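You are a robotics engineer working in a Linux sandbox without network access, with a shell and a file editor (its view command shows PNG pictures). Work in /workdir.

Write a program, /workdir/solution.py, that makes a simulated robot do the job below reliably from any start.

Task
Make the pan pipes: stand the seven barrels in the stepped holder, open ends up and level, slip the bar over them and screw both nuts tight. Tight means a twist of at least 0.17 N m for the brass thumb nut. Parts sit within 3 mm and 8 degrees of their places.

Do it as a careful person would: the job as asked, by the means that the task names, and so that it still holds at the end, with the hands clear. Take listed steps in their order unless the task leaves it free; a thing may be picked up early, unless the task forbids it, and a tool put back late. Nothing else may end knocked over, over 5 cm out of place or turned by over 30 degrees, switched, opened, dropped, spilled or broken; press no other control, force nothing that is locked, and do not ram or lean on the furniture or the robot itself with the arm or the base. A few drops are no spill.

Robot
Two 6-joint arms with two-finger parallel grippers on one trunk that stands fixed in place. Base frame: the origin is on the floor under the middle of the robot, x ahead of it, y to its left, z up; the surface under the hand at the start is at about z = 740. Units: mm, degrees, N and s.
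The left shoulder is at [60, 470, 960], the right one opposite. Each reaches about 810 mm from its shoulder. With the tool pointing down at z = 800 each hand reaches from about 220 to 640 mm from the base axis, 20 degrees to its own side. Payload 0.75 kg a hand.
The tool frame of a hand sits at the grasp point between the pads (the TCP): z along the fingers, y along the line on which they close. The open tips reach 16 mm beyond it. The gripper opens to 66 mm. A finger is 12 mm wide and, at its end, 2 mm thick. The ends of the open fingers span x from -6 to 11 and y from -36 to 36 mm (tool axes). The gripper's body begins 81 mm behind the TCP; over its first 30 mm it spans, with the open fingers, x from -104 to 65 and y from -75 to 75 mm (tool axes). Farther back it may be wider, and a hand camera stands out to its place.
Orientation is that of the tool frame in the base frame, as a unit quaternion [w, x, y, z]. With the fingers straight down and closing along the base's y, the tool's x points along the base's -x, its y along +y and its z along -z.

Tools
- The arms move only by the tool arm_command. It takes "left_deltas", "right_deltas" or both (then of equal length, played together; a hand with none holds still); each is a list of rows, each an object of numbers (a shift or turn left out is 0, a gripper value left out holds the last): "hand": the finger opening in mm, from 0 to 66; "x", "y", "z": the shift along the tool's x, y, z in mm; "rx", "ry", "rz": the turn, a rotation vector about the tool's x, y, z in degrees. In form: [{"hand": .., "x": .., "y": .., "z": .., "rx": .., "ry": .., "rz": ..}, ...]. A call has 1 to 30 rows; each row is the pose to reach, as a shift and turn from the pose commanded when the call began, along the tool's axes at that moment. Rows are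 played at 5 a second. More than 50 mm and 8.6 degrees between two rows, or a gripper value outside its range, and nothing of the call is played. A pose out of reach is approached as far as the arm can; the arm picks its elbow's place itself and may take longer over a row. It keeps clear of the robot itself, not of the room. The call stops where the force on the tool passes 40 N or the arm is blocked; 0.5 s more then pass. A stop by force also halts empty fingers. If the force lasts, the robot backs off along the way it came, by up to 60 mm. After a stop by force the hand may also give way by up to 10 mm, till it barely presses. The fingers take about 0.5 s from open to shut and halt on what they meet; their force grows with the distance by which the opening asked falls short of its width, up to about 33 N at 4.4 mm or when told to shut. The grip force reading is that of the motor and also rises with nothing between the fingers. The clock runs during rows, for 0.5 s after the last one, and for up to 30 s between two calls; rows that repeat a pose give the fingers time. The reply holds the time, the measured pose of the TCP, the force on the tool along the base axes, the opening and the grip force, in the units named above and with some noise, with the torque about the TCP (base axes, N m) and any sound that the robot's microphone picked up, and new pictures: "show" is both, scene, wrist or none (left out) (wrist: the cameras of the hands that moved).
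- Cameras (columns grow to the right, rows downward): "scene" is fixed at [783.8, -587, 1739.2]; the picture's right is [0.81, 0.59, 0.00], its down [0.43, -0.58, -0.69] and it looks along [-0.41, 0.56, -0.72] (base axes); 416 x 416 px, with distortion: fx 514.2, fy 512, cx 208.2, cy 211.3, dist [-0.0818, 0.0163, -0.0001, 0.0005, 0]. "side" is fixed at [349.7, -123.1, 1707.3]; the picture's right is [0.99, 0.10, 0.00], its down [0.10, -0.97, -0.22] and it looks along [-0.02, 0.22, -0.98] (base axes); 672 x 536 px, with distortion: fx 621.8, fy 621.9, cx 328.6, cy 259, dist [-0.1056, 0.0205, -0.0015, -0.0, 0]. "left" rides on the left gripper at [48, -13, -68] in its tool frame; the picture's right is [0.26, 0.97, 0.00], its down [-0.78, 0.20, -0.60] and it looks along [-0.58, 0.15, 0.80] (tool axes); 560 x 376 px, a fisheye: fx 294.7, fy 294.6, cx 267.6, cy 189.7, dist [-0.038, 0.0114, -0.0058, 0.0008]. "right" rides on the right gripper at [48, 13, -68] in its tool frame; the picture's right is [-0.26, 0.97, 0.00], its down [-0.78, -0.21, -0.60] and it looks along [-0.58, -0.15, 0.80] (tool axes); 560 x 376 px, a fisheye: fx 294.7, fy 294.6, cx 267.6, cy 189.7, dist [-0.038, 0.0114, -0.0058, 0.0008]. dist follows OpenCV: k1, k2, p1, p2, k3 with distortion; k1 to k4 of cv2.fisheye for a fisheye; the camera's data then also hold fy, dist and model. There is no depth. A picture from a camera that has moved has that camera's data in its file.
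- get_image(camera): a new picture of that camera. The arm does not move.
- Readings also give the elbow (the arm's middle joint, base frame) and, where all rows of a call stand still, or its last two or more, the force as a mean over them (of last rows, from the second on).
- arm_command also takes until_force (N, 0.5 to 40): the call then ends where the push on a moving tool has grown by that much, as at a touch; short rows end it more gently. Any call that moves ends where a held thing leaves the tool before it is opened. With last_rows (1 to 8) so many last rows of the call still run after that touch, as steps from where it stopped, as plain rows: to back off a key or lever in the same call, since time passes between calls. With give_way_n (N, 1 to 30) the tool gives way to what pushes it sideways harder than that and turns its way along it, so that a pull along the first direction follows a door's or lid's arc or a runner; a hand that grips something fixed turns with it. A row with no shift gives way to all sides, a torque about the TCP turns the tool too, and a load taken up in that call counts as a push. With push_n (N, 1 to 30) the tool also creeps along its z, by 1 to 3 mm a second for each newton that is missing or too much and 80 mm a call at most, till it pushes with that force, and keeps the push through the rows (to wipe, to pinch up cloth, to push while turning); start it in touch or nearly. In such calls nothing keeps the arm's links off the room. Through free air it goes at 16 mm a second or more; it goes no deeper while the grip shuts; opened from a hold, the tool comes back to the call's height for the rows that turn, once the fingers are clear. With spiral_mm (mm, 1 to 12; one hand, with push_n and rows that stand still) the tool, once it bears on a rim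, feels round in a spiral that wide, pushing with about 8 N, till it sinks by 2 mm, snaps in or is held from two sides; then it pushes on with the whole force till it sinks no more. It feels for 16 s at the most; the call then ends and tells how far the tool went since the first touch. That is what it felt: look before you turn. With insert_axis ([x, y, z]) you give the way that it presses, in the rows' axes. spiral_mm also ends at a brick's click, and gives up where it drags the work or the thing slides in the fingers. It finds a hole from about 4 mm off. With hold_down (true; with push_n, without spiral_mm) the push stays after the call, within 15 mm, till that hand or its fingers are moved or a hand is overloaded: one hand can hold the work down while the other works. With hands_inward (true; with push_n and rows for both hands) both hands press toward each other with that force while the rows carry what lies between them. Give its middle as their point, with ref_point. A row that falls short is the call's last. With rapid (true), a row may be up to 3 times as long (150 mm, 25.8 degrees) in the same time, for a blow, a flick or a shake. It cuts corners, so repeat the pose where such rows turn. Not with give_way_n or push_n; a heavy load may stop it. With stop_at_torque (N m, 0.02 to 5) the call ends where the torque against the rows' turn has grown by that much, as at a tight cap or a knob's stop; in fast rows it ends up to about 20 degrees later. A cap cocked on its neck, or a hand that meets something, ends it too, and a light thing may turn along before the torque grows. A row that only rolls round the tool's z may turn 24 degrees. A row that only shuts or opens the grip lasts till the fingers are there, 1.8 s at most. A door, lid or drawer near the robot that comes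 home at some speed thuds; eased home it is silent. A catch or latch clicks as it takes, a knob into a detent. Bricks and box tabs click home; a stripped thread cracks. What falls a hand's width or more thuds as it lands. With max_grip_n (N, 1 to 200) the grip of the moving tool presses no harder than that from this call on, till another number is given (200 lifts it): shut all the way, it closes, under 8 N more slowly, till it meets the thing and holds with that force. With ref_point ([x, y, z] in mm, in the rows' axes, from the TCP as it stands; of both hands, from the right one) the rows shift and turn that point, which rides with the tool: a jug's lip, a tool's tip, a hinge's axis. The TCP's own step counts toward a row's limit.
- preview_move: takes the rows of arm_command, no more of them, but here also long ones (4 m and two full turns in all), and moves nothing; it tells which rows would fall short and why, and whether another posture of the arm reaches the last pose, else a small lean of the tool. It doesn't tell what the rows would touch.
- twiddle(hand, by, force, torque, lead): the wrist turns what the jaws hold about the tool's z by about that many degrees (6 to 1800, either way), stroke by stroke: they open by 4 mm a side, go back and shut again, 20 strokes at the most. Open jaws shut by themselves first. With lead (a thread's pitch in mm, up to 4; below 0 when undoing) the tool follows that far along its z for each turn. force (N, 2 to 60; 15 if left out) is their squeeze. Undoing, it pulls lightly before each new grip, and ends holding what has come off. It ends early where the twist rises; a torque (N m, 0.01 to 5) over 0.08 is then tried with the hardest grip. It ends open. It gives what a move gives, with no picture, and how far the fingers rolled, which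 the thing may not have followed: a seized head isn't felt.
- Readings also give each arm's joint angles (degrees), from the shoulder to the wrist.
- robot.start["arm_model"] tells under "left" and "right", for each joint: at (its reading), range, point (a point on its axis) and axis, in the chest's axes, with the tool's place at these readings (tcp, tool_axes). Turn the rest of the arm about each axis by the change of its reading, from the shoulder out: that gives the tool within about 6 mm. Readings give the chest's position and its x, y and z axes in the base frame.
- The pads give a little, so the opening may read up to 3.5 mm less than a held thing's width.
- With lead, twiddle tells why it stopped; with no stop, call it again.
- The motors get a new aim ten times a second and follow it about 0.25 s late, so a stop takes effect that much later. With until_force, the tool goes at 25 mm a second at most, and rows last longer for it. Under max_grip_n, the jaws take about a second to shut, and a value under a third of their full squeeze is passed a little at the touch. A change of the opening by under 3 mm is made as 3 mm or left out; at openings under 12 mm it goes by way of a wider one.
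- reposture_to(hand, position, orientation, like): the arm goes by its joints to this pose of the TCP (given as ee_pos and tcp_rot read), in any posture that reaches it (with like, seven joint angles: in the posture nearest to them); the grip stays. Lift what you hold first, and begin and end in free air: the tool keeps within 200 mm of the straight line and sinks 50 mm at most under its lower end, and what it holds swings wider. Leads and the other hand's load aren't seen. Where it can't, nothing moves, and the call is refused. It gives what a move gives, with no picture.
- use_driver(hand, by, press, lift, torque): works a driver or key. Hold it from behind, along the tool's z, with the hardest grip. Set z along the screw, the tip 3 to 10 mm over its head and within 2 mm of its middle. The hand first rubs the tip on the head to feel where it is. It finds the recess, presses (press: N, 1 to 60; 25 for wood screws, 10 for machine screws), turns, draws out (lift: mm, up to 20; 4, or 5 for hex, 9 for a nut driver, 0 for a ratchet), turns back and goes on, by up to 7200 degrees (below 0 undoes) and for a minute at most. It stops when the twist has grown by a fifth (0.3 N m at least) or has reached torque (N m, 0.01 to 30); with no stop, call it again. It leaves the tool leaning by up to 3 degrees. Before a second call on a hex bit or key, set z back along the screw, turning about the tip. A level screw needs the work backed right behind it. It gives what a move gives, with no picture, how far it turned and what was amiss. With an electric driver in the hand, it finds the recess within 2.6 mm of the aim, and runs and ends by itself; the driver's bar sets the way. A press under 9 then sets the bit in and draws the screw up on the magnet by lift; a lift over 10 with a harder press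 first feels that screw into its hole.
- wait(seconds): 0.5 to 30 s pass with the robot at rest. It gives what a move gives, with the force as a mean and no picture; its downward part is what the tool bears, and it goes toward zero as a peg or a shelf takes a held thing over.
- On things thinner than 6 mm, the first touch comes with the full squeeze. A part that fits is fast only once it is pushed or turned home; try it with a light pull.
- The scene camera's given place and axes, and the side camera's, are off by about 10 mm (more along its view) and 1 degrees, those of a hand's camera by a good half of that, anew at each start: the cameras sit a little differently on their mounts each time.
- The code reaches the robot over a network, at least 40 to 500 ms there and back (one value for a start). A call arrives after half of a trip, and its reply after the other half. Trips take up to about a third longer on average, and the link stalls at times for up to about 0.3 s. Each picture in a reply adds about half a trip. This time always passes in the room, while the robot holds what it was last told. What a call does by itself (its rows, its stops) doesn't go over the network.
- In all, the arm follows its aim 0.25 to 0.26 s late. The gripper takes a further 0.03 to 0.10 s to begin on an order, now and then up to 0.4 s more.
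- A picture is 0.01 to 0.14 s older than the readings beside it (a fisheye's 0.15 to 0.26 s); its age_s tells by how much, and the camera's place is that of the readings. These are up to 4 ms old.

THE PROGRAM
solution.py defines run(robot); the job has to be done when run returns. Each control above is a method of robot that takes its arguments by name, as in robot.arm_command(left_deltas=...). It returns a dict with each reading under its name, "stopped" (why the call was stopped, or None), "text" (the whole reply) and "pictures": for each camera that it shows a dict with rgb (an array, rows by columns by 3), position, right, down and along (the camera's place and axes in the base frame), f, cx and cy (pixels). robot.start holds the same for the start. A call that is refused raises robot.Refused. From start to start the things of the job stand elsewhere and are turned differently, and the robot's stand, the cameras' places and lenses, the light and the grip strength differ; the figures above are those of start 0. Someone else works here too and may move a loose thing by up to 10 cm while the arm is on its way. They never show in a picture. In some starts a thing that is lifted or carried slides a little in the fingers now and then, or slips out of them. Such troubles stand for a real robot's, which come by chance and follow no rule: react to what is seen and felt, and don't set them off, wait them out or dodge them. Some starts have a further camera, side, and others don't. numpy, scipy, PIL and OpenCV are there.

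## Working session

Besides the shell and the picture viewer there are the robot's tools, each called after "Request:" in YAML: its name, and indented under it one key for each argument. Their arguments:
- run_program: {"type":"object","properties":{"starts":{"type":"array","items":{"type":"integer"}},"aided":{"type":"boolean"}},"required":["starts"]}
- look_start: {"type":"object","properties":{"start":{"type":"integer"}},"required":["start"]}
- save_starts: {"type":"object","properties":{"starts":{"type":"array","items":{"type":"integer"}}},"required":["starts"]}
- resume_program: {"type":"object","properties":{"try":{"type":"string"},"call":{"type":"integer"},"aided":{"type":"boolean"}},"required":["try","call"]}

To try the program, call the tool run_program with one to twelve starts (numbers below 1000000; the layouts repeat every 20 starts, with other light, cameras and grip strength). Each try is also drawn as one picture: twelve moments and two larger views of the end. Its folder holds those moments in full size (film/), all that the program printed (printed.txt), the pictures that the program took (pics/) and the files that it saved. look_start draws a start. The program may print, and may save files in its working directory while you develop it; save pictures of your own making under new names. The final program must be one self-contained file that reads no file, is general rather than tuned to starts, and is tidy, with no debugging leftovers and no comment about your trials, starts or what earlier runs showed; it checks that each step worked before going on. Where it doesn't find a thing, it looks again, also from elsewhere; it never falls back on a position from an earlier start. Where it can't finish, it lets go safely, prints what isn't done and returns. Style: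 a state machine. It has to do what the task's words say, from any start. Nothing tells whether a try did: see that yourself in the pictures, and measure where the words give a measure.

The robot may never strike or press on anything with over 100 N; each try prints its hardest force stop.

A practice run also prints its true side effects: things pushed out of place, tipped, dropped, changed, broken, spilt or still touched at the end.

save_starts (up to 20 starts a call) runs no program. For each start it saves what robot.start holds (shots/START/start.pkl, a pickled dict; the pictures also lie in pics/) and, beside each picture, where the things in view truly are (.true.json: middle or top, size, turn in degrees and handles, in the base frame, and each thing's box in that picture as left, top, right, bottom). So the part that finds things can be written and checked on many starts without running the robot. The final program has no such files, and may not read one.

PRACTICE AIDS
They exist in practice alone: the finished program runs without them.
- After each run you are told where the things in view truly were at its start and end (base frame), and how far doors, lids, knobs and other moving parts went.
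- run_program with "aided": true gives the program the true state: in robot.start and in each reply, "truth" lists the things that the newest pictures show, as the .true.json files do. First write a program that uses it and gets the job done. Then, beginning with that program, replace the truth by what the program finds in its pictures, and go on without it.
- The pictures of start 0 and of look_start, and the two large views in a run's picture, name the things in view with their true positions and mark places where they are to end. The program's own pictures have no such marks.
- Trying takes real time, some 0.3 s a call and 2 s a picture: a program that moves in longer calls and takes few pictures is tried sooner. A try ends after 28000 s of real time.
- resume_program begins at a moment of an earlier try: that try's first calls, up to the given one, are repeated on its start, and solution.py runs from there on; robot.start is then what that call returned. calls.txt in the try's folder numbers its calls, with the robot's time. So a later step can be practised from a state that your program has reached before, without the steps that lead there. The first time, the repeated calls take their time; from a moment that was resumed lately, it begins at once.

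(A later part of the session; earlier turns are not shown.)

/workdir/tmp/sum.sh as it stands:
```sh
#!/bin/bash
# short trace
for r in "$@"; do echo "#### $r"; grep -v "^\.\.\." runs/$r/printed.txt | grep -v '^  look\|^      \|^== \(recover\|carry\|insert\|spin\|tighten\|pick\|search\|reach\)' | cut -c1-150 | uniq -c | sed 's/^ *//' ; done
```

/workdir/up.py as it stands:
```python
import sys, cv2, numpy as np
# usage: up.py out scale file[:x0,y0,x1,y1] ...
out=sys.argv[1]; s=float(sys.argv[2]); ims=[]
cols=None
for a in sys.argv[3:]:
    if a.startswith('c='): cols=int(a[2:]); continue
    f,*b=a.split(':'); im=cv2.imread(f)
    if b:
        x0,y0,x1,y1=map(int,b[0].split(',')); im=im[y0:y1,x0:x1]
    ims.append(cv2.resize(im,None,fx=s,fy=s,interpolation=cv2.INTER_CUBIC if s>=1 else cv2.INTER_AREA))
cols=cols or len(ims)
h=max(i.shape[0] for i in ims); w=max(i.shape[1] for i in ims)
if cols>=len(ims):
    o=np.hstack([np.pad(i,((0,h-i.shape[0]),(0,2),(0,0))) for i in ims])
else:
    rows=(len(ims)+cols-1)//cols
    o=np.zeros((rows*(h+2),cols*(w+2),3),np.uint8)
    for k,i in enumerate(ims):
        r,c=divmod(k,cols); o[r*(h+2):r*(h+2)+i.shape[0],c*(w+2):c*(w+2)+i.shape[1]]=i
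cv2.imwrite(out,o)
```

Request:
run_program:
  starts: [2,12,11,3,14,18]
  aided: true

```text
start 2: the program ran to its end; ended at 1905 s after 712 calls; force stops 0; side effects: none; picture: runs/029_start2/film.png
truly, at the start (base frame, mm): red felt pen barrel middle [508.0, 205.0, 806.0], turned -90.0 degrees; orange felt pen barrel middle [448.0, -145.0, 800.0], turned -90.0 degrees; yellow felt pen barrel middle [508.0, -115.0, 794.0], turned -90.0 degrees; green felt pen barrel middle [508.0, 265.0, 792.0], turned -90.0 degrees; blue felt pen barrel middle [388.0, 175.0, 788.0], turned -90.0 degrees; purple felt pen barrel middle [448.0, 235.0, 784.0], turned -90.0 degrees; pink felt pen barrel middle [508.0, -175.0, 780.0], turned -90.0 degrees; slotted brown bar middle [398.0, 25.0, 763.0], turned -90.0 degrees; brass thumb nut middle [409.0, 233.0, 758.0], turned 81.0 degrees; brass thumb nut middle [502.0, -275.0, 747.0], turned 123.0 degrees; stepped pipe holder middle [493.0, 45.0, 806.0], turned -90.0 degrees; pan pipes kit board middle [448.0, 45.0, 758.0], turned -90.0 degrees
truly, at the end (base frame, mm): red felt pen barrel middle [493.0, 96.0, 814.0], turned -1.0 degrees; orange felt pen barrel middle [493.0, 79.0, 820.0], turned -135.0 degrees; yellow felt pen barrel middle [493.0, 62.0, 826.0], turned -105.0 degrees; green felt pen barrel middle [493.0, 45.0, 828.0], turned -58.0 degrees; blue felt pen barrel middle [493.0, 28.0, 832.0], turned -77.0 degrees; purple felt pen barrel middle [493.0, 11.0, 836.0], turned -68.0 degrees; pink felt pen barrel middle [493.0, -6.0, 840.0], turned -136.0 degrees; slotted brown bar middle [493.0, 46.0, 846.0], turned -90.0 degrees; brass thumb nut middle [493.0, 133.0, 857.0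], turned 75.0 degrees; brass thumb nut middle [493.0, -43.0, 857.0], turned 11.0 degrees
...........................................................
............................................................
............................................................
............................................................
............................................................
............................................................
............................................................
............................................................
............................................................
............................................................
............................................................
............................................................
............................................................
............................................................
............................................................
............................................................
............................................................
............................................................
............................................................
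............................................................
............................................................
............................................................
............................................................
............................................................
............................................................
............................................................
............................................................
............................................................
............................................................
............................................................
............................................................
............................................................
............................................................
............................................................
............................................................
............................................................
............................................................
............................................................
............................................................
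............................................................
............................................................

start 12: the program ran to its end; ended at 1740 s after 675 calls; force stops 0; side effects: none; picture: runs/029_start12/film.png
truly, at the start (base frame, mm): red felt pen barrel middle [508.0, 205.0, 806.0], turned -90.0 degrees; orange felt pen barrel middle [448.0, -145.0, 800.0], turned -90.0 degrees; yellow felt pen barrel middle [508.0, -115.0, 794.0], turned -90.0 degrees; green felt pen barrel middle [508.0, 265.0, 792.0], turned -90.0 degrees; blue felt pen barrel middle [388.0, 175.0, 788.0], turned -90.0 degrees; purple felt pen barrel middle [448.0, 235.0, 784.0], turned -90.0 degrees; pink felt pen barrel middle [508.0, -175.0, 780.0], turned -90.0 degrees; slotted brown bar middle [398.0, 25.0, 763.0], turned -90.0 degrees; brass thumb nut middle [378.0, 245.0, 758.0], turned 90.0 degrees; brass thumb nut middle [358.0, -195.0, 758.0], turned -13.0 degrees; stepped pipe holder middle [493.0, 45.0, 806.0], turned -90.0 degrees; pan pipes kit board middle [448.0, 45.0, 758.0], turned -90.0 degrees
truly, at the end (base frame, mm): red felt pen barrel middle [493.0, 96.0, 814.0], turned -14.0 degrees; orange felt pen barrel middle [493.0, 79.0, 820.0], turned -134.0 degrees; yellow felt pen barrel middle [493.0, 62.0, 826.0], turned -114.0 degrees; green felt pen barrel middle [493.0, 45.0, 828.0], turned -23.0 degrees; blue felt pen barrel middle [493.0, 28.0, 832.0], turned -46.0 degrees; purple felt pen barrel middle [493.0, 11.0, 836.0], turned -75.0 degrees; pink felt pen barrel middle [493.0, -6.0, 840.0], turned -105.0 degrees; slotted brown bar middle [494.0, 45.0, 846.0], turned -90.0 degrees; brass thumb nut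 middle [493.0, 133.0, 857.0], turned 112.0 degrees; brass thumb nut middle [493.0, -43.0, 857.0], turned -142.0 degrees
...........................................................
............................................................
............................................................
............................................................
............................................................
............................................................
............................................................
............................................................
............................................................
............................................................
............................................................
............................................................
............................................................
............................................................
............................................................
............................................................
............................................................
............................................................
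............................................................
............................................................
............................................................
............................................................
............................................................
............................................................
............................................................
............................................................
............................................................
............................................................
............................................................
............................................................
............................................................
............................................................
............................................................
............................................................
............................................................
............................................................
............................................................
............................................................
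............................................................
............................................................
............................................................

start 11: the program ran to its end; ended at 1985 s after 653 calls; force stops 0; side effects: none; picture: runs/029_start11/film.png
truly, at the start (base frame, mm): red felt pen barrel middle [458.0, 255.0, 806.0], turned -90.0 degrees; orange felt pen barrel middle [398.0, -95.0, 800.0], turned -90.0 degrees; yellow felt pen barrel middle [458.0, -65.0, 794.0], turned -90.0 degrees; green felt pen barrel middle [458.0, 315.0, 792.0], turned -90.0 degrees; blue felt pen barrel middle [338.0, 225.0, 788.0], turned -90.0 degrees; purple felt pen barrel middle [398.0, 285.0, 784.0], turned -90.0 degrees; pink felt pen barrel middle [458.0, -125.0, 780.0], turned -90.0 degrees; slotted brown bar middle [348.0, 75.0, 763.0], turned -90.0 degrees; brass thumb nut middle [297.0, 251.0, 758.0], turned -24.0 degrees; brass thumb nut middle [453.0, -175.0, 751.0], turned 18.0 degrees; stepped pipe holder middle [443.0, 95.0, 806.0], turned -90.0 degrees; pan pipes kit board middle [398.0, 95.0, 758.0], turned -90.0 degrees
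truly, at the end (base frame, mm): red felt pen barrel middle [443.0, 145.0, 814.0], turned -45.0 degrees; orange felt pen barrel middle [443.0, 128.0, 820.0], turned -120.0 degrees; yellow felt pen barrel middle [443.0, 111.0, 826.0], turned -135.0 degrees; green felt pen barrel middle [443.0, 94.0, 828.0], turned -120.0 degrees; blue felt pen barrel middle [443.0, 77.0, 832.0], turned -16.0 degrees; purple felt pen barrel middle [443.0, 60.0, 836.0], turned -125.0 degrees; pink felt pen barrel middle [443.0, 44.0, 840.0], turned -135.0 degrees; slotted brown bar middle [443.0, 94.0, 846.0], turned -90.0 degrees; brass thumb nut middle [443.0, 183.0, 857.0], turned 11.0 degrees; brass thumb nut middle [443.0, 7.0, 857.0], turned 168.0 degrees; orange t-shirt middle [694.0, -394.0, 776.0], its own corners (two of the hem, then the upper outer ends) [[698.0, -473.0, 745.0], [690.0, -401.0, 745.0], [792.0, -345.0, 745.0], [617.0, -449.0, 745.0]], the middle of its top edge [717.0, -310.0, 749.0], 20% lying open
...........................................................
............................................................
............................................................
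............................................................
............................................................
............................................................
............................................................
............................................................
............................................................
............................................................
............................................................
............................................................
............................................................
............................................................
............................................................
............................................................
............................................................
............................................................
............................................................
............................................................
............................................................
............................................................
............................................................
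............................................................
............................................................
............................................................
............................................................
............................................................
............................................................
............................................................
............................................................
............................................................
............................................................
............................................................
............................................................
............................................................
............................................................
............................................................
............................................................
............................................................
............................................................

start 3: the program ran to its end; ended at 2360 s after 912 calls; force stops 0; side effects: none; picture: runs/029_start3/film.png
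truly, at the start (base frame, mm): red felt pen barrel middle [408.0, 205.0, 806.0], turned -90.0 degrees; orange felt pen barrel middle [348.0, -145.0, 800.0], turned -90.0 degrees; yellow felt pen barrel middle [408.0, -115.0, 794.0], turned -90.0 degrees; green felt pen barrel middle [408.0, 265.0, 792.0], turned -90.0 degrees; blue felt pen barrel middle [288.0, 175.0, 788.0], turned -90.0 degrees; purple felt pen barrel middle [348.0, 235.0, 784.0], turned -90.0 degrees; pink felt pen barrel middle [408.0, -175.0, 780.0], turned -90.0 degrees; slotted brown bar middle [298.0, 25.0, 763.0], turned -90.0 degrees; brass thumb nut middle [300.0, 236.0, 758.0], turned -54.0 degrees; brass thumb nut middle [285.0, -249.0, 747.0], turned 85.0 degrees; stepped pipe holder middle [393.0, 45.0, 806.0], turned -90.0 degrees; pan pipes kit board middle [348.0, 45.0, 758.0], turned -90.0 degrees
truly, at the end (base frame, mm): red felt pen barrel middle [393.0, 96.0, 814.0], turned 103.0 degrees; orange felt pen barrel middle [394.0, 78.0, 820.0], turned -166.0 degrees; yellow felt pen barrel middle [393.0, 61.0, 826.0], turned 45.0 degrees; green felt pen barrel middle [393.0, 45.0, 828.0], turned -45.0 degrees; blue felt pen barrel middle [394.0, 28.0, 832.0], turned 17.0 degrees; purple felt pen barrel middle [393.0, 11.0, 836.0], turned -75.0 degrees; pink felt pen barrel middle [393.0, -6.0, 840.0], turned -135.0 degrees; slotted brown bar middle [393.0, 86.0, 859.0], turned -90.0 degrees; brass thumb nut middle [393.0, 133.0, 857.0], turned 74.0 degrees; brass thumb nut middle [393.0, -43.0, 857.0], turned -80.0 degrees; orange t-shirt middle [644.0, -444.0, 776.0], its own corners (two of the hem, then the upper outer ends) [[648.0, -523.0, 745.0], [640.0, -451.0,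 745.0], [742.0, -394.0, 745.0], [567.0, -499.0, 745.0]], the middle of its top edge [667.0, -360.0, 749.0], 20% lying open; white washing tub middle [653.0, -447.0, 780.0], turned 0.0 degrees
...........................................................
............................................................
............................................................
............................................................
............................................................
............................................................
............................................................
............................................................
............................................................
............................................................
............................................................
............................................................
............................................................
............................................................
............................................................
............................................................
............................................................
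............................................................
............................................................
............................................................
............................................................
............................................................
............................................................
............................................................
............................................................
............................................................
............................................................
............................................................
............................................................
............................................................
............................................................
............................................................
............................................................
............................................................
............................................................
............................................................
............................................................
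............................................................
............................................................
............................................................
............................................................

start 14: the program ran to its end; ended at 1748 s after 620 calls; force stops 0; side effects: none; picture: runs/029_start14/film.png
truly, at the start (base frame, mm): red felt pen barrel middle [458.0, 205.0, 806.0], turned -90.0 degrees; orange felt pen barrel middle [398.0, -145.0, 800.0], turned -90.0 degrees; yellow felt pen barrel middle [458.0, -115.0, 794.0], turned -90.0 degrees; green felt pen barrel middle [458.0, 265.0, 792.0], turned -90.0 degrees; blue felt pen barrel middle [338.0, 175.0, 788.0], turned -90.0 degrees; purple felt pen barrel middle [398.0, 235.0, 784.0], turned -90.0 degrees; pink felt pen barrel middle [458.0, -175.0, 780.0], turned -90.0 degrees; slotted brown bar middle [348.0, 25.0, 763.0], turned -90.0 degrees; brass thumb nut middle [328.0, 245.0, 758.0], turned 90.0 degrees; brass thumb nut middle [363.0, -211.0, 758.0], turned 53.0 degrees; stepped pipe holder middle [443.0, 45.0, 806.0], turned -90.0 degrees; pan pipes kit board middle [398.0, 45.0, 758.0], turned -90.0 degrees
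truly, at the end (base frame, mm): red felt pen barrel middle [443.0, 95.0, 814.0], turned -26.0 degrees; orange felt pen barrel middle [443.0, 78.0, 820.0], turned -134.0 degrees; yellow felt pen barrel middle [443.0, 61.0, 826.0], turned -135.0 degrees; green felt pen barrel middle [443.0, 44.0, 828.0], turned -46.0 degrees; blue felt pen barrel middle [443.0, 27.0, 832.0], turned -28.0 degrees; purple felt pen barrel middle [443.0, 10.0, 836.0], turned -75.0 degrees; pink felt pen barrel middle [443.0, -7.0, 840.0], turned -135.0 degrees; slotted brown bar middle [443.0, 45.0, 846.0], turned -90.0 degrees; brass thumb nut middle [443.0, 133.0, 857.0], turned 23.0 degrees; brass thumb nut middle [443.0, -43.0, 857.0], turned 132.0 degrees; orange t-shirt middle [694.0, -444.0, 776.0], its own corners (two of the hem, then the upper outer ends) [[698.0, -523.0, 745.0], [690.0, -451.0, 745.0], [792.0, -395.0, 745.0], [617.0, -499.0, 745.0]], the middle of its top edge [717.0, -360.0, 749.0], 20% lying open
...........................................................
............................................................
............................................................
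............................................................
............................................................
............................................................
............................................................
............................................................
............................................................
............................................................
............................................................
............................................................
............................................................
............................................................
............................................................
............................................................
............................................................
............................................................
............................................................
............................................................
............................................................
............................................................
............................................................
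............................................................
............................................................
............................................................
............................................................
............................................................
............................................................
............................................................
............................................................
............................................................
............................................................
............................................................
............................................................
............................................................
............................................................
............................................................
............................................................
............................................................
............................................................

start 18: the program ran to its end; ended at 2152 s after 676 calls; force stops 0; side effects: none; picture: runs/029_start18/film.png
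truly, at the start (base frame, mm): red felt pen barrel middle [408.0, 255.0, 806.0], turned -90.0 degrees; orange felt pen barrel middle [348.0, -95.0, 800.0], turned -90.0 degrees; yellow felt pen barrel middle [408.0, -65.0, 794.0], turned -90.0 degrees; green felt pen barrel middle [408.0, 315.0, 792.0], turned -90.0 degrees; blue felt pen barrel middle [288.0, 225.0, 788.0], turned -90.0 degrees; purple felt pen barrel middle [348.0, 285.0, 784.0], turned -90.0 degrees; pink felt pen barrel middle [408.0, -125.0, 780.0], turned -90.0 degrees; slotted brown bar middle [298.0, 75.0, 763.0], turned -90.0 degrees; brass thumb nut middle [278.0, 295.0, 758.0], turned 90.0 degrees; brass thumb nut middle [386.0, -222.0, 747.0], turned 83.0 degrees; stepped pipe holder middle [393.0, 95.0, 806.0], turned -90.0 degrees; pan pipes kit board middle [348.0, 95.0, 758.0], turned -90.0 degrees
truly, at the end (base frame, mm): red felt pen barrel middle [393.0, 145.0, 814.0], turned -57.0 degrees; orange felt pen barrel middle [393.0, 128.0, 820.0], turned -105.0 degrees; yellow felt pen barrel middle [393.0, 111.0, 826.0], turned -135.0 degrees; green felt pen barrel middle [393.0, 94.0, 828.0], turned 105.0 degrees; blue felt pen barrel middle [393.0, 77.0, 832.0], turned 68.0 degrees; purple felt pen barrel middle [392.0, 61.0, 836.0], turned 15.0 degrees; pink felt pen barrel middle [393.0, 44.0, 840.0], turned -149.0 degrees; slotted brown bar middle [394.0, 94.0, 846.0], turned -90.0 degrees; brass thumb nut middle [394.0, 183.0, 857.0], turned -158.0 degrees; brass thumb nut middle [393.0, 7.0, 857.0], turned -36.0 degrees; orange t-shirt middle [644.0, -394.0, 776.0], its own corners (two of the hem, then the upper outer ends) [[648.0, -473.0, 745.0], [640.0, -401.0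, 745.0], [742.0, -345.0, 745.0], [567.0, -449.0, 745.0]], the middle of its top edge [667.0, -310.0, 749.0], 20% lying open; white washing tub middle [653.0, -397.0, 780.0], turned 0.0 degrees
...........................................................
............................................................
............................................................
............................................................
............................................................
............................................................
............................................................
............................................................
............................................................
............................................................
............................................................
............................................................
............................................................
............................................................
............................................................
............................................................
............................................................
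............................................................
............................................................
............................................................
............................................................
............................................................
............................................................
............................................................
............................................................
............................................................
............................................................
............................................................
............................................................
............................................................
............................................................
............................................................
............................................................
............................................................
............................................................
............................................................
............................................................
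............................................................
............................................................
............................................................
............................................................
```

```bash
cd /workdir && tmp/sum.sh 029_start{2,12,11,3,14,18} | grep -v '!stopped.*torque' | head -120; python3 tmp/cum.py 029_start{2,12,11,3,14,18} | cut -c1-520
```

```text
#### 029_start2
1 == wake None call 0 t 0 real 0
1 == survey None call 2 t 10 real 6
1 == inspect bar call 230 t 505 real 414
1 == leave right nut call 710 t 1898 real 2074
1 The pan pipes are made.
1 END t 1904.6 calls 712 real 2078
#### 029_start12
1 == wake None call 0 t 0 real 0
1 == survey None call 2 t 10 real 5
1 == inspect bar call 220 t 471 real 400
1 == leave right nut call 673 t 1733 real 1938
1 The pan pipes are made.
1 END t 1740.1 calls 675 real 1944
#### 029_start11
1 == wake None call 0 t 0 real 0
1 == survey None call 2 t 10 real 5
1 == inspect bar call 195 t 524 real 418
1 == leave right nut call 651 t 1977 real 2124
1 The pan pipes are made.
1 END t 1985.1 calls 653 real 2130
#### 029_start3
1 == wake None call 0 t 0 real 0
1 == survey None call 2 t 9 real 5
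1 == inspect bar call 224 t 537 real 435
13 bar: it did not go in
1 == leave right nut call 910 t 2352 real 2813
1 The pan pipes are made.
1 END t 2360.2 calls 912 real 2819
#### 029_start14
1 == wake None call 0 t 0 real 0
1 == survey None call 2 t 9 real 8
1 == inspect bar call 216 t 490 real 408
1 == leave right nut call 617 t 1738 real 1954
1 The pan pipes are made.
1 END t 1747.6 calls 620 real 1961
#### 029_start18
1 == wake None call 0 t 0 real 0
1 == survey None call 3 t 12 real 7
1 orange: it did not go in
1 == inspect bar call 212 t 568 real 454
1 == leave right nut call 673 t 2140 real 2316
1 The pan pipes are made.
1 END t 2151.5 calls 676 real 2322
029_start2 1 yaw0 97.0 z0 863.0 grip 21.7 total 2182.0 1861[36]:0.05 1893[4]:0.10 1893[4]:-0.08 2010[-113]:0.10 2093[164]:0.14 2093[164]:-0.05 2129[128]:0.11 2128[129]:-0.02 2163[94]:0.18 2163[94]:0.08 2175[82]:0.26 2175[82]:-0.11 2175[82]:-0.15S 2179[78]:0.21 2179[78]:-0.01 2179[78]:-0.13S 2180[77]:0.13 2180[77]:-0.06 2181[76]:0.06 2181[76]:-0.11 2181[76]:-0.17S 2182[75]:0.17 2182[75]:0.04 2182[75]:-0.11S 2183[74]:0.16 2183[74]:-0.04 2183[74]:-0.01 2183[74]:0.08 2183[74]:-0.04 2183[74]:-0.05 2183[74]:0.06 2183[74]
029_start2 -1 yaw0 34.0 z0 863.0 grip 21.6 total 2183.0 1868[-34]:0.08 1868[-34]:-0.09 1970[-136]:0.07 1970[-136]:-0.05 2076[118]:0.09 2076[118]:0.05 2114[80]:0.03 2113[81]:0.01 2149[45]:0.14 2148[46]:0.04 2174[20]:-0.14S 2180[14]:0.23 2180[14]:-0.00 2180[14]:-0.03S 2181[13]:0.17 2181[13]:0.00 2182[12]:-0.10S 2183[11]:0.12
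029_start12 1 yaw0 135.0 z0 863.0 grip 24.8 total 2183.0 1893[42]:0.08 1929[6]:0.10 1929[6]:-0.00 2046[-111]:0.10 2101[-166]:0.06 2101[-166]:-0.02 2137[158]:0.07 2136[159]:0.02 2172[123]:0.22 2172[123]:0.07 2175[120]:-0.17S 2178[117]:0.17 2178[117]:0.11 2178[117]:-0.15S 2182[113]:0.22 2182[113]:0.02 2182[113]:-0.06S 2183[112]:0.26 2183[112]:-0.04 2183[112]:0.05 2183[112]:0.08 2183[112]:0.03 2183[112]:-0.07 2183[112]:-0.04 2183[112]:-0.03 2183[112]:-0.08 2183[112]:-0.05 2183[112]:-0.05 2183[112]:-0.05 2183[112]:-0.0
029_start12 -1 yaw0 -118.0 z0 863.0 grip 24.6 total 2184.0 1930[112]:0.04 1930[112]:-0.07 2039[3]:0.03 2039[3]:-0.07 2095[-53]:0.08 2094[-52]:-0.11 2129[-87]:0.09 2129[-87]:-0.02 2164[-122]:0.17 2164[-122]:-0.00 2176[-134]:-0.10S 2177[-135]:0.15 2176[-134]:-0.00 2177[-135]:0.03S 2183[-141]:0.24 2183[-141]:0.01 2183[-141]:-0.15S 2184[-142]:0.20
029_start11 1 yaw0 36.0 z0 863.0 grip 25.8 total 2185.0 1860[-24]:0.10 1892[-56]:0.13 1893[-57]:-0.00 2011[-175]:0.11 2094[102]:0.15 2094[102]:0.08 2130[66]:0.11 2130[66]:-0.07 2166[30]:0.21 2166[30]:0.09 2179[17]:-0.10S 2183[13]:0.27 2182[14]:0.02 2184[12]:-0.16S 2184[12]:0.22 2184[12]:-0.04 2185[11]:-0.18S 2185[11]:0.23 2185[11]:-0.05 2185[11]:-0.01 2185[11]:-0.03 2185[11]:0.04 2185[11]:0.06 2185[11]:-0.05 2185[11]:-0.03 2185[11]:-0.01 2185[11]:0.00 2185[11]:-0.00 2185[11]:-0.02 2185[11]:-0.03 2185[11]:0.02 2185[
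029_start11 -1 yaw0 -152.0 z0 863.0 grip 25.7 total 2200.0 1927[81]:-0.01 1927[81]:-0.01 2046[-38]:0.05 2046[-38]:0.06 2114[-106]:0.03 2114[-106]:-0.04 2149[-141]:0.03 2150[-142]:0.03 2184[-176]:0.18 2184[-176]:0.04 2188[-180]:-0.08S 2190[178]:0.12 2190[178]:-0.01 2191[177]:-0.12S 2196[172]:0.18 2196[172]:0.06 2196[172]:-0.04S 2200[168]:0.21
029_start3 1 yaw0 -39.0 z0 864.0 grip 25.8 total 2047.0 1874[-113]:-0.12S 1872[-111]:0.03 1955[166]:-0.14S 1954[167]:-0.05 1987[134]:-0.03S 1987[134]:0.01 2028[93]:0.23 2026[95]:-0.01 2045[76]:0.01S 2056[65]:0.31 2055[66]:-0.05 2055[66]:-0.18S 2056[65]:0.13 2055[66]:0.04 2055[66]:-0.08S 2055[66]:0.13 2053[68]:0.03 2053[68]:-0.02 2053[68]:-0.04 2053[68]:-0.03 2053[68]:-0.06 2053[68]:-0.08 2053[68]:-0.04 2053[68]:0.02 2053[68]:0.03 2053[68]:0.05 2053[68]:0.05 2053[68]:0.03 2053[68]:-0.04 2053[68]:-0.09 2053[68]:0.06 
029_start3 -1 yaw0 -81.0 z0 863.0 grip 25.8 total 2159.0 1883[-164]:0.11 1972[107]:0.06 1972[107]:-0.06 2092[-13]:0.08 2112[-33]:0.06 2113[-34]:-0.00 2140[-61]:0.14 2140[-61]:-0.04 2151[-72]:-0.10S 2160[-81]:0.28 2159[-80]:-0.02 2160[-81]:-0.16S 2160[-81]:0.17 2160[-81]:0.11 2160[-81]:0.30 2159[-80]:-0.04 2159[-80]:-0.17S 2160[-81]:0.14 2160[-81]:0.07 2159[-80]:-0.14S 2160[-81]:0.22
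029_start14 1 yaw0 45.0 z0 863.0 grip 24.8 total 2182.0 1868[-23]:0.10 1900[-55]:0.12 1900[-55]:0.02 2019[-174]:0.08 2103[102]:0.10 2101[104]:-0.06 2136[69]:0.09 2136[69]:0.03 2164[41]:0.21 2164[41]:-0.06 2172[33]:-0.18S 2179[26]:0.26 2179[26]:0.04 2180[25]:-0.09S 2180[25]:0.16 2180[25]:0.07 2182[23]:-0.02S 2182[23]:0.14 2182[23]:0.07 2182[23]:-0.06 2182[23]:-0.03 2182[23]:-0.08 2182[23]:0.06 2182[23]:0.04 2182[23]:-0.04 2182[23]:0.03 2182[23]:0.00 2182[23]:-0.03 2182[23]:-0.05 2182[23]:-0.04 2182[23]:-0.05 2182[23
029_start14 -1 yaw0 157.0 z0 863.0 grip 24.8 total 2185.0 1895[62]:0.12 1987[-30]:0.09 1987[-30]:0.04 2102[-145]:0.09 2102[-145]:-0.07 2139[178]:0.07 2139[178]:-0.03 2174[143]:0.30 2174[143]:-0.06 2174[143]:-0.13S 2180[137]:0.22 2180[137]:0.11 2181[136]:0.10 2181[136]:-0.12 2181[136]:-0.14S 2182[135]:0.14 2182[135]:-0.01 2182[135]:-0.13S 2183[134]:0.20 2182[135]:0.04 2184[133]:0.13 2184[133]:0.06 2184[133]:-0.05S 2184[133]:0.11 2184[133]:-0.10 2184[133]:-0.07S 2185[132]:0.24
029_start18 1 yaw0 -135.0 z0 863.0 grip 22.7 total 2183.0 1871[154]:0.11 1871[154]:0.07 1991[34]:0.03 2103[-78]:0.09 2102[-77]:-0.08 2138[-113]:0.06 2137[-112]:0.05 2170[-145]:0.19 2170[-145]:0.06 2177[-152]:0.28 2177[-152]:-0.01 2179[-154]:-0.09S 2180[-155]:0.18 2180[-155]:0.10 2181[-156]:0.34 2181[-156]:-0.03 2181[-156]:-0.17S 2182[-157]:0.21 2182[-157]:-0.00 2182[-157]:-0.11S 2183[-158]:0.17 2182[-157]:-0.08 2183[-158]:-0.10S 2183[-158]:0.24 2183[-158]:-0.05 2183[-158]:0.09 2183[-158]:0.06 2183[-158]:-0.05 2183[
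029_start18 -1 yaw0 -7.0 z0 864.0 grip 22.7 total 2189.0 1892[-99]:0.09 1984[169]:0.07 1984[169]:0.02 2098[55]:0.10 2098[55]:-0.05 2134[19]:0.08 2135[18]:0.04 2170[-17]:0.21 2170[-17]:-0.04 2172[-19]:-0.09S 2180[-27]:0.31 2181[-28]:0.06 2182[-29]:0.18 2182[-29]:0.06 2183[-30]:-0.13S 2183[-30]:0.16 2183[-30]:0.04 2184[-31]:0.20 2184[-31]:-0.08 2184[-31]:-0.13S 2185[-32]:0.18 2185[-32]:0.04 2186[-33]:0.05 2186[-33]:0.01 2186[-33]:-0.09S 2187[-34]:0.19 2187[-34]:0.00 2187[-34]:-0.17S 2187[-34]:0.20 2187[-34]:0.07 2188
```

View /workdir/runs/029_start3/film.png

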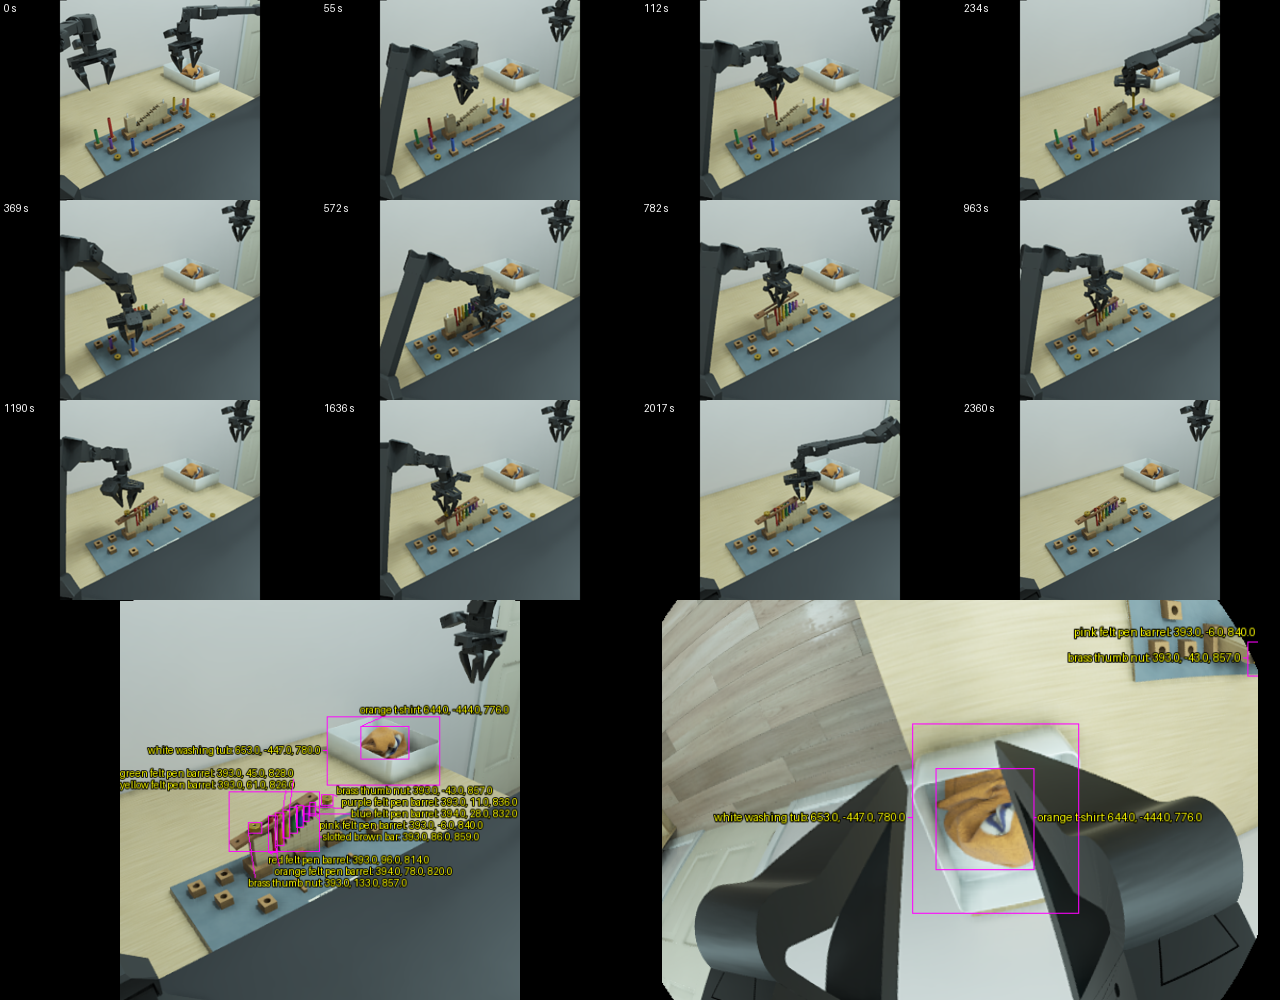

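```bash
cd /workdir && awk '/== inspect/,/== search left nut/' runs/029_start3/printed.txt | cut -c1-330 | head -70
```

```text
== inspect bar call 224 t 537 real 435
  look 226 r th30 az75 d [-0.2 -0.7  0.5] [0.1 0.1 0. ] bar:31/0.77 board:217/0.94 fingers:115/1.00 holder:68/0.82  | est-true [-0.2 -0.1 -0.1] tilt 0/0
      recheck pink gain 0.002 match 0.85 d [ 0.   0.  -0.5] 0.0deg [ 44.5 -50.5  70.8] z[-0.1 -0.  57.3]
      recheck purple gain 0.010 match 0.78 d [ 0.  0. -1.] 0.0deg [ 44.5 -33.5  63.7] z[-0.1 -0.  57.3]
      recheck blue gain 0.000 match 0.68 d [ 0.   0.  -0.5] 0.0deg [ 44.5 -16.5  55.7] z[-0.1 -0.  57.3]
      recheck green gain 0.003 match 0.23 d [ 0.   0.  -0.5] 0.0deg [44.6  0.5 46.7] z[-0.1 -0.  57.3]
      recheck yellow gain 0.000 match 0.88 d [0. 0. 0.] 0.0deg [44.6 17.5 41.8] z[-0.1 -0.  57.3]
      recheck orange gain 0.000 match 0.64 d [0. 0. 0.] 0.0deg [44.6 34.5 31.1] z[-0.1 -0.  57.3]
      recheck red gain 0.000 match 0.64 d [0. 0. 0.] 0.0deg [44.6 51.5 19.2] z[-0.1 -0.  57.3]
  look 228 l th29 az-60 d [0.2 0.2 0.7] [-0.   0.1 -0.2] board:188/0.90 fingers:117/0.99 holder:89/0.92  | est-true [-0.5  0.5  0.2] tilt 0/0
      recheck pink gain 0.007 match 0.73 d [ 0.  0. -1.] 0.0deg [ 44.5 -50.5  70.9] z[-0.1  0.1 57.3]
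      recheck purple gain 0.006 match 0.74 d [ 0.   0.  -0.5] 0.0deg [ 44.5 -33.5  63.8] z[-0.1  0.1 57.3]
      recheck blue gain 0.000 match 0.53 d [0. 0. 0.] 0.0deg [ 44.5 -16.5  55.7] z[-0.1  0.1 57.3]
      recheck green gain 0.003 match 0.43 d [0.  0.  0.5] 0.0deg [44.5  0.5 46.7] z[-0.1  0.1 57.3]
      recheck yellow gain 0.000 match 0.74 d [0. 0. 0.] 0.0deg [44.5 17.5 41.8] z[-0.1  0.1 57.3]
      recheck orange gain 0.000 match 0.78 d [0. 0. 0.] 0.0deg [44.5 34.5 31.1] z[-0.1  0.1 57.3]
      recheck red gain 0.000 match 0.74 d [0.  0.  0.5] 0.0deg [44.5 51.5 19. ] z[-0.1  0.1 57.3]
== pick bar call 228 t 555 real 445
  look 230 l th0 az-90 d [-0.6 -0.4 -1.2] [-0.1  0.   0.1] bar:231/0.87 board:288/0.94 fingers:118/1.00 holder:59/0.93  | est-true [-0.   0.  -0.1] tilt 0/0
      recheck bar gain 0.000 match 0.90 d [0. 0. 0.] 0.0deg [-50.1 -20.   18.8] z[ 0.4  0.1 57.3]
      descend 232 0.6 (1.0 1.9 10) (0.1 0.6 0|1)
== carry bar call 234 t 572 real 457
  look 236 l th-0 az-90 d [0.5 0.3 0.4] [ 0.1 -0.1 -0. ] bar:220/0.81 board:179/0.94 fingers:81/0.81 holder:148/0.85  | est-true [0.4 1.2 0.7] tilt 0/1
      recheck bar gain 0.002 match 0.71 d [ 0. -2.  1.] 0.0deg hand [ 0.  -1.2  3.1] 0.1
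== insert bar call 237 t 581 real 464
      descend 239 0.9 (1.0 -0.3 15) (0.5 0.2 8|0) (0.9 -0.3 1|1)
  look 240 l th-0 az-89 d [-0.1 -0.2 -0.1] [-0.  0.  0.] bar:218/0.79 board:158/0.94 fingers:80/0.90 holder:108/0.81  | est-true [-0.1  1.3  0.4] tilt 0/1
      recheck bar gain 0.006 match 0.77 d [-0.1  3.5  1. ] 0.9deg hand [ 0.  -1.5  3.1] 0.2
      descend 241 0.4 (0.8 -0.4 1) (0.4 0.0 1|1)
      descend 251 0.8 (0.4 0.0 25) (0.4 -0.5 20|0) (0.5 -0.5 20|2) (0.8 -0.9 20|2) (0.9 -1.0 20|4) (0.7 -0.9 20|-1) (0.7 -0.8 20|4) (0.4 -0.4 18|0) (-0.2 0.6 11|2) (0.5 -0.5 7|2) (0.6 -0.5 2|7)
  look 252 l th1 az-89 d [-0.3  0.3  0.2] [-0.  -0.1 -0. ] bar:123/0.76 board:212/0.95 fingers:80/0.90 holder:84/0.86  | est-true [-0.5  1.6  1. ] tilt 0/1
      recheck bar gain 0.088 match 0.48 d [  0.7 -39.    0.1] 0.0deg hand [ 0.  -1.5  3.1] 0.0
  look 252 l th1 az-89 d [ 0.1  0.  -0. ] [0. 0. 0.] bar:192/0.60 board:210/0.96 fingers:80/0.91 holder:73/0.88  | est-true [  0.1 -38.2   1. ] tilt 0/1
bar: it did not go in
== recover bar call 252 t 601 real 488
== carry bar call 252 t 601 real 488
  look 254 l th0 az-89 d [ 0.3 -0.1 -0.3] [0. 0. 0.] bar:302/0.55 board:214/0.84 fingers:80/0.90 holder:92/0.77  | est-true [  0.3 -38.9   0.4] tilt 0/1
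      recheck bar gain 0.133 match 0.53 d [-0.6 44.5  0.3] 2.3deg hand [-0.  38.8  3.1] -0.1
== insert bar call 255 t 608 real 495
      descend 259 0.2 (0.7 1.1 16) (0.1 0.1 8|1) (1.0 -1.9 3|3) (0.3 -0.1 3|0) (-0.1 0.2 -0|1)
  look 260 l th-0 az-90 d [0.1 0.2 0.2] [ 0.   0.  -0.1] bar:209/0.38 board:220/0.77 fingers:79/0.91 holder:88/0.80 REFUTED {'bar'} | est-true [ -0.5 -38.9   0.3] tilt 1/3
      recheck bar gain 0.046 match 0.59 d [ 0.1 12.   0.1] 4.0deg hand [-0.  38.8  3.1] -0.1
      descend 260 0.5 (0.0 0.5 -0) 
      descend 272 inf (0.0 0.5 24) (0.5 0.5 20|3) (0.7 0.2 19|2) (0.8 -0.1 19|1) (0.5 -0.6 15|8) (0.0 -0.0 15|4) (0.9 -0.6 14|10) (-0.3 0.1 14|2) (0.5 -0.3 14|11) (0.5 -0.4 15|2) (1.4 -1.7 14|13) (-0.5 0.1 14|1) (-1.2 0.9 15|-0)
  look 273 l th-0 az-90 d [-0.3 -0.  -0. ] [-0.   0.   0.1] bar:246/0.26 board:251/0.78 fingers:79/0.91 holder:46/0.48 REFUTED {'bar', 'holder'} | est-true [ -0.9 -38.5  -0.4] tilt 1/11
      recheck bar gain 0.129 match 0.54 d [0. 3. 0.] 11.4deg hand [-0.  38.8  3.1] -0.1
bar: it did not go in
== recover bar call 273 t 639 real 536
== carry bar call 273 t 639 real 536
  look 275 l th-1 az-89 d [ 0.1 -0.1 -0.1] [ 0. -0. -0.] bar:345/0.31 board:213/0.85 fingers:80/0.91 holder:87/0.83 REFUTED {'bar'} | est-true [  0.4 -38.8   0.1] tilt 0/12
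      recheck bar gain 0.146 match 0.53 d [-0.4 37.5 -4. ] 10.2deg hand [-0.  38.8  3.1] -0.1
== insert bar call 276 t 645 real 543
      descend 278 0.7 (-3.3 0.7 14) (-0.2 0.1 8|-0) (0.2 0.6 0|0)
  look 279 l th-0 az-90 d [ 0.2  0.2 -0. ] [0.  0.1 0. ] bar:347/0.26 board:196/0.88 fingers:79/0.91 holder:143/0.82 REFUTED {'bar'} | est-true [  0.4 -38.6   0.4] tilt 0/12
      recheck bar gain 0.118 match 0.60 d [-0.   3.5 -0.5] 11.4deg hand [-0.  38.8  3.1] -0.1
      descend 281 0.6 (0.8 0.8 0) (0.5 1.7 -0|0) (-0.3 0.5 -1|1)
      descend 293 inf (-0.3 0.5 24) (0.4 -0.2 22|2) (0.1 -0.4 21|2) (-0.2 -0.1 20|1) (-0.4 0.4 16|0) (1.3 -1.5 14|12) (-0.8 0.3 15|-0) (1.0 -1.7 14|13) (-1.5 0.8 14|0) (0.3 -0.6 14|8) (0.5 -0.6 14|4) (0.3 -0.4 14|3) (-0.5 0.9 16|-0)
  look 294 l th-1 az-90 d [-0.2 -0.2 -0.2] [-0. -0.  0.] bar:272/0.32 board:249/0.76 fingers:80/0.91 holder:127/0.91 REFUTED {'bar'} | est-true [ -0.1 -38.7   0.2] tilt 1/11
      recheck bar gain 0.133 match 0.58 d [-0.   2.5  0. ] 11.1deg hand [-0.  38.8  3.1] -0.1
bar: it did not go in
== recover bar call 294 t 674 real 578
== carry bar call 294 t 674 real 578
  look 296 l th1 az-90 d [-0.1  0.2  0.5] [-0.  -0.1 -0. ] bar:350/0.32 board:210/0.89 fingers:80/0.91 holder:103/0.78 REFUTED {'bar'} | est-true [ -0.5 -38.7   0.2] tilt 1/12
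      recheck bar gain 0.100 match 0.49 d [-0.  13.  -1.5] 11.1deg hand [-0.  38.8  3.1] -0.1
== insert bar call 297 t 681 real 584
      descend 300 0.9 (-0.1 -0.7 17) (1.2 -0.3 9|1) (0.3 1.1 0|2) (-0.7 0.4 -1|1)
  look 301 l th1 az-89 d [ 0.3 -0.2 -0.1] [ 0. -0.  0.] bar:228/0.29 board:210/0.90 fingers:79/0.91 holder:25/0.28 REFUTED {'bar', 'holder'} | est-true [  0.4 -39.    0.6] tilt 0/12
      recheck bar gain 0.125 match 0.55 d [-0.1  3.  -0. ] 11.4deg hand [-0.  38.8  3.1] -0.1
      descend 301 0.5 (-0.4 0.2 -1) 
      descend 312 inf (-0.4 0.2 24) (0.3 -0.8 21|2) (-0.2 -0.1 17|-1) (1.2 -1.9 15|5) (-0.2 -0.9 15|0) (0.5 -1.5 15|10) (-0.7 1.9 15|-0) (1.9 -0.5 15|10) (-0.4 -1.3 15|1) (0.5 -2.4 15|12) (0.0 1.7 15|1) (-0.6 2.5 16|-1)
```

```bash
cd /workdir && ls runs | wc -l; for r in runs/02[3-9]_*; do echo "$r: $(grep -h '^[a-z ]*: ' $r/printed.txt | sort | uniq -c | sed 's/^ *//' | tr '\n' ';' | cut -c1-260)"; done; awk '/== inspect/,/== search left nut/' runs/029_start3/printed.txt | cut -c1-250 | tail -14
```

```text
56
runs/023_start3: 
runs/023_start5: 
runs/024_start3: 
runs/024_start5: 
runs/025_start0: 1 bar: it would not line up;13 green: 66.1 is not a number from 0 to 66;1 green: it is nowhere to be seen;1 left nut: stopped in row 11 (left hand): the held thing left the tool; the commanded pose is now the measured one;1 left nut: the fingers did not get ro
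runs/025_start2: 12 green: it is nowhere to be seen;1 green: stopped in row 7 (left hand): the arm was blocked; the commanded pose is now the measured one;1 green: stopped in row 9 (left hand): the force on the tool passed its limit at 40 N (the readings are from after the sto
runs/025_start3: 1 left nut: it slipped out;1 left nut: stopped in row 20 (left hand): the held thing left the tool; the commanded pose is now the measured one;1 left nut: stopped in row 5 (right hand): the held thing left the tool; the commanded pose is now the measured one;1
runs/025_start4: 9 green: it is nowhere to be seen;2 green: it would not line up;1 green: stopped in row 2 (left hand): the force on the tool passed its limit at 40 N (the readings are from after the stop); the commanded pose is now the measured one;1 green: stopped in row 6 (
runs/026_start1: 15 yellow: it did not go in;5 yellow: it slid in the fingers;18 yellow: it would not line up;1 yellow: the fingers missed it;
runs/026_start10: 1 pink: the fingers did not get round it;
runs/026_start11: 1 left nut: it did not go in;1 right nut: it would not line up;2 right nut: the fingers did not get round it;
runs/026_start17: 1 left nut: it did not go in;1 yellow: it did not go in;
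runs/026_start2: 1 left nut: it did not go in;2 left nut: it slid in the fingers;21 left nut: it would not line up;16 left nut: no grip takes it there;1 left nut: stopped in row 10 (left hand): the arm was blocked (hand on something outside); the commanded pose is now the meas
runs/026_start9: 1 left nut: it did not go in;1 right nut: it did not go in;1 right nut: stopped in row 29 (left hand): the held thing left the tool; the commanded pose is now the measured one;
runs/027_start1: 
runs/027_start12: 1 left nut: it is not where it should be;1 left nut: it slid in the fingers;1 left nut: it slipped out;1 left nut: stopped in row 11 (left hand): the held thing left the tool; the commanded pose is now the measured one;1 left nut: the fingers missed it;1 purpl
runs/027_start13: 2 right nut: stopped in row 15 (right hand): the held thing left the tool; the commanded pose is now the measured one;1 right nut: the fingers did not get round it;
runs/027_start16: 
runs/027_start19: 1 right nut: stopped in row 17 (left hand): the held thing left the tool; the commanded pose is now the measured one;
runs/027_start2: 1 left nut: stopped in row 20 (left hand): the held thing left the tool; the commanded pose is now the measured one;1 left nut: stopped in row 21 (left hand): the held thing left the tool; the commanded pose is now the measured one;1 left nut: stopped in row 3
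runs/028_start2: 
runs/029_start11: 
runs/029_start12: 
runs/029_start14: 
runs/029_start18: 1 orange: it did not go in;
runs/029_start2: 
runs/029_start3: 13 bar: it did not go in;
== carry bar call 509 t 1059 real 1146
  look 511 l th1 az-90 d [-0.   0.2  0. ] [ 0. -0. -0.] bar:353/0.33 board:214/0.88 fingers:81/0.88 holder:91/0.79 REFUTED {'bar'} | est-true [ -0.4 -38.9  -2.8] tilt 1/13
      recheck bar gain 0.197 match 0.55 d [-0.1 37.5 -3.5] 12.8deg hand [-0.  38.8  3.2] -0.1
== insert bar call 512 t 1065 real 1157
      descend 514 0.6 (-0.8 0.1 15) (-0.9 -0.3 6|0) (0.2 -0.6 1|-0)
  look 515 l th-1 az-90 d [ 0.  -0.1 -0.1] [ 0.  0. -0.] bar:247/0.18 board:197/0.90 fingers:80/0.88 holder:68/0.82 REFUTED {'bar'} | est-true [ -0.5 -39.4  -3.8] tilt 1/12
      recheck bar gain 0.164 match 0.61 d [-0.1  7.   2.6] 12.8deg hand [-0.  38.8  3.2] -0.1
      descend 515 0.7 (0.2 -0.7 1) 
      descend 530 inf (0.2 -0.7 25) (1.5 -1.9 23|-0) (-0.3 0.4 22|-2) (-0.6 0.5 19|-1) (0.2 -0.6 19|-0) (0.6 -0.9 18|0) (-0.6 0.6 12|0) (0.5 -0.6 11|10) (-0.3 0.4 13|-0) (1.3 -1.4 11|10) (-0.1 0.7 12|-0) (2.2 -1.6 12|11) (-0.3 0.9 12|0) (1.1 -0.8 11|
  look 531 l th-1 az-90 d [-0.2 -0.3  0. ] [-0.  0.  0.] bar:288/0.12 board:248/0.76 fingers:80/0.88 holder:30/0.70 REFUTED {'bar', 'holder'} | est-true [  0.3 -39.5  -3.8] tilt 1/12
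      recheck bar gain 0.140 match 0.56 d [-0.   3.   3.5] 12.5deg hand [-0.  38.8  3.2] -0.1
  look 533 l th-1 az-90 d [0.1 0.5 0. ] [-0. -0. -0.] bar:123/0.16 board:306/0.86 fingers:114/0.95 holder:1/0.00 REFUTED {'bar'} | est-true [  0.2 -40.7 -12.6] tilt 1/13
      recheck bar gain 0.089 match 0.43 d [ 0.   0.  13.5] 0.0deg [ 44.3   0.3 102.4] z[-0.5  0.1 57.3]
== search left nut call 533 t 1104 real 1244
```

```bash
cd /workdir && cat exp/lib.py; ls runs/029_start3 | grep -c jpg; ls runs/029_start3 | grep 'o02[345]'; python3 up.py v/a.png 0.6 runs/029_start3/o0240_left.jpg runs/029_start3/o0252_left.jpg runs/029_start3/o0254_left.jpg runs/029_start3/o0275_left.jpg c=2
```

```text
import sys,pickle,os
for f in ('geo','kin','track','kit','world','arm','blob','plan'): exec(open(f'/workdir/src/{f}.py').read())
np.set_printoptions(suppress=True,precision=2,linewidth=200)
import __main__
def unstream(name):
    f=open(name,'rb'); out=[]
    while True:
        try: out.append(pickle.load(f))
        except (EOFError,pickle.UnpicklingError): return out[0] if len(out)==1 and isinstance(out[0],list) else out
def load(d):
    L=unstream(d+'/log.pkl'); S=unstream(d+'/snaps.pkl')
    off=0
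    if os.path.exists(d+'/base.txt'): off=int(open(d+'/base.txt').read())
    for s in S:
        n=s['n']-off
        while s['side'] not in L[n][2]['pictures']: n-=1
        s['view']=View(L[n][2]['pictures'][s['side']])
    return L,S
def P(T): return f'{T[:3,3]} z{T[:3,2]*57.3}'
exec(open('/workdir/exp/dev.py').read().split('def overlay')[1].split('_fit=')[0].join(['def overlay','']))
def fresh(b):
    w,a=pickle.loads(b)
    for n,p in w.parts.items():
        p.solids=barrel_solids(n) if n in BARRELS else nut_solids() if 'nut' in n else globals()[n+'_solids']()
    return w,a
_fit=World.fit
def fit(s,*a,**k):
    s.marks=_fit(s,*a,**k); return s.marks
World.fit=fit
def marks(w): return ' '.join(f'{k}:{c}/{v:.2f}' for k,(c,v) in sorted(w.marks.items()))
149
o0230_left.jpg
o0236_left.jpg
o0240_left.jpg
o0252_left.jpg
o0254_left.jpg
```

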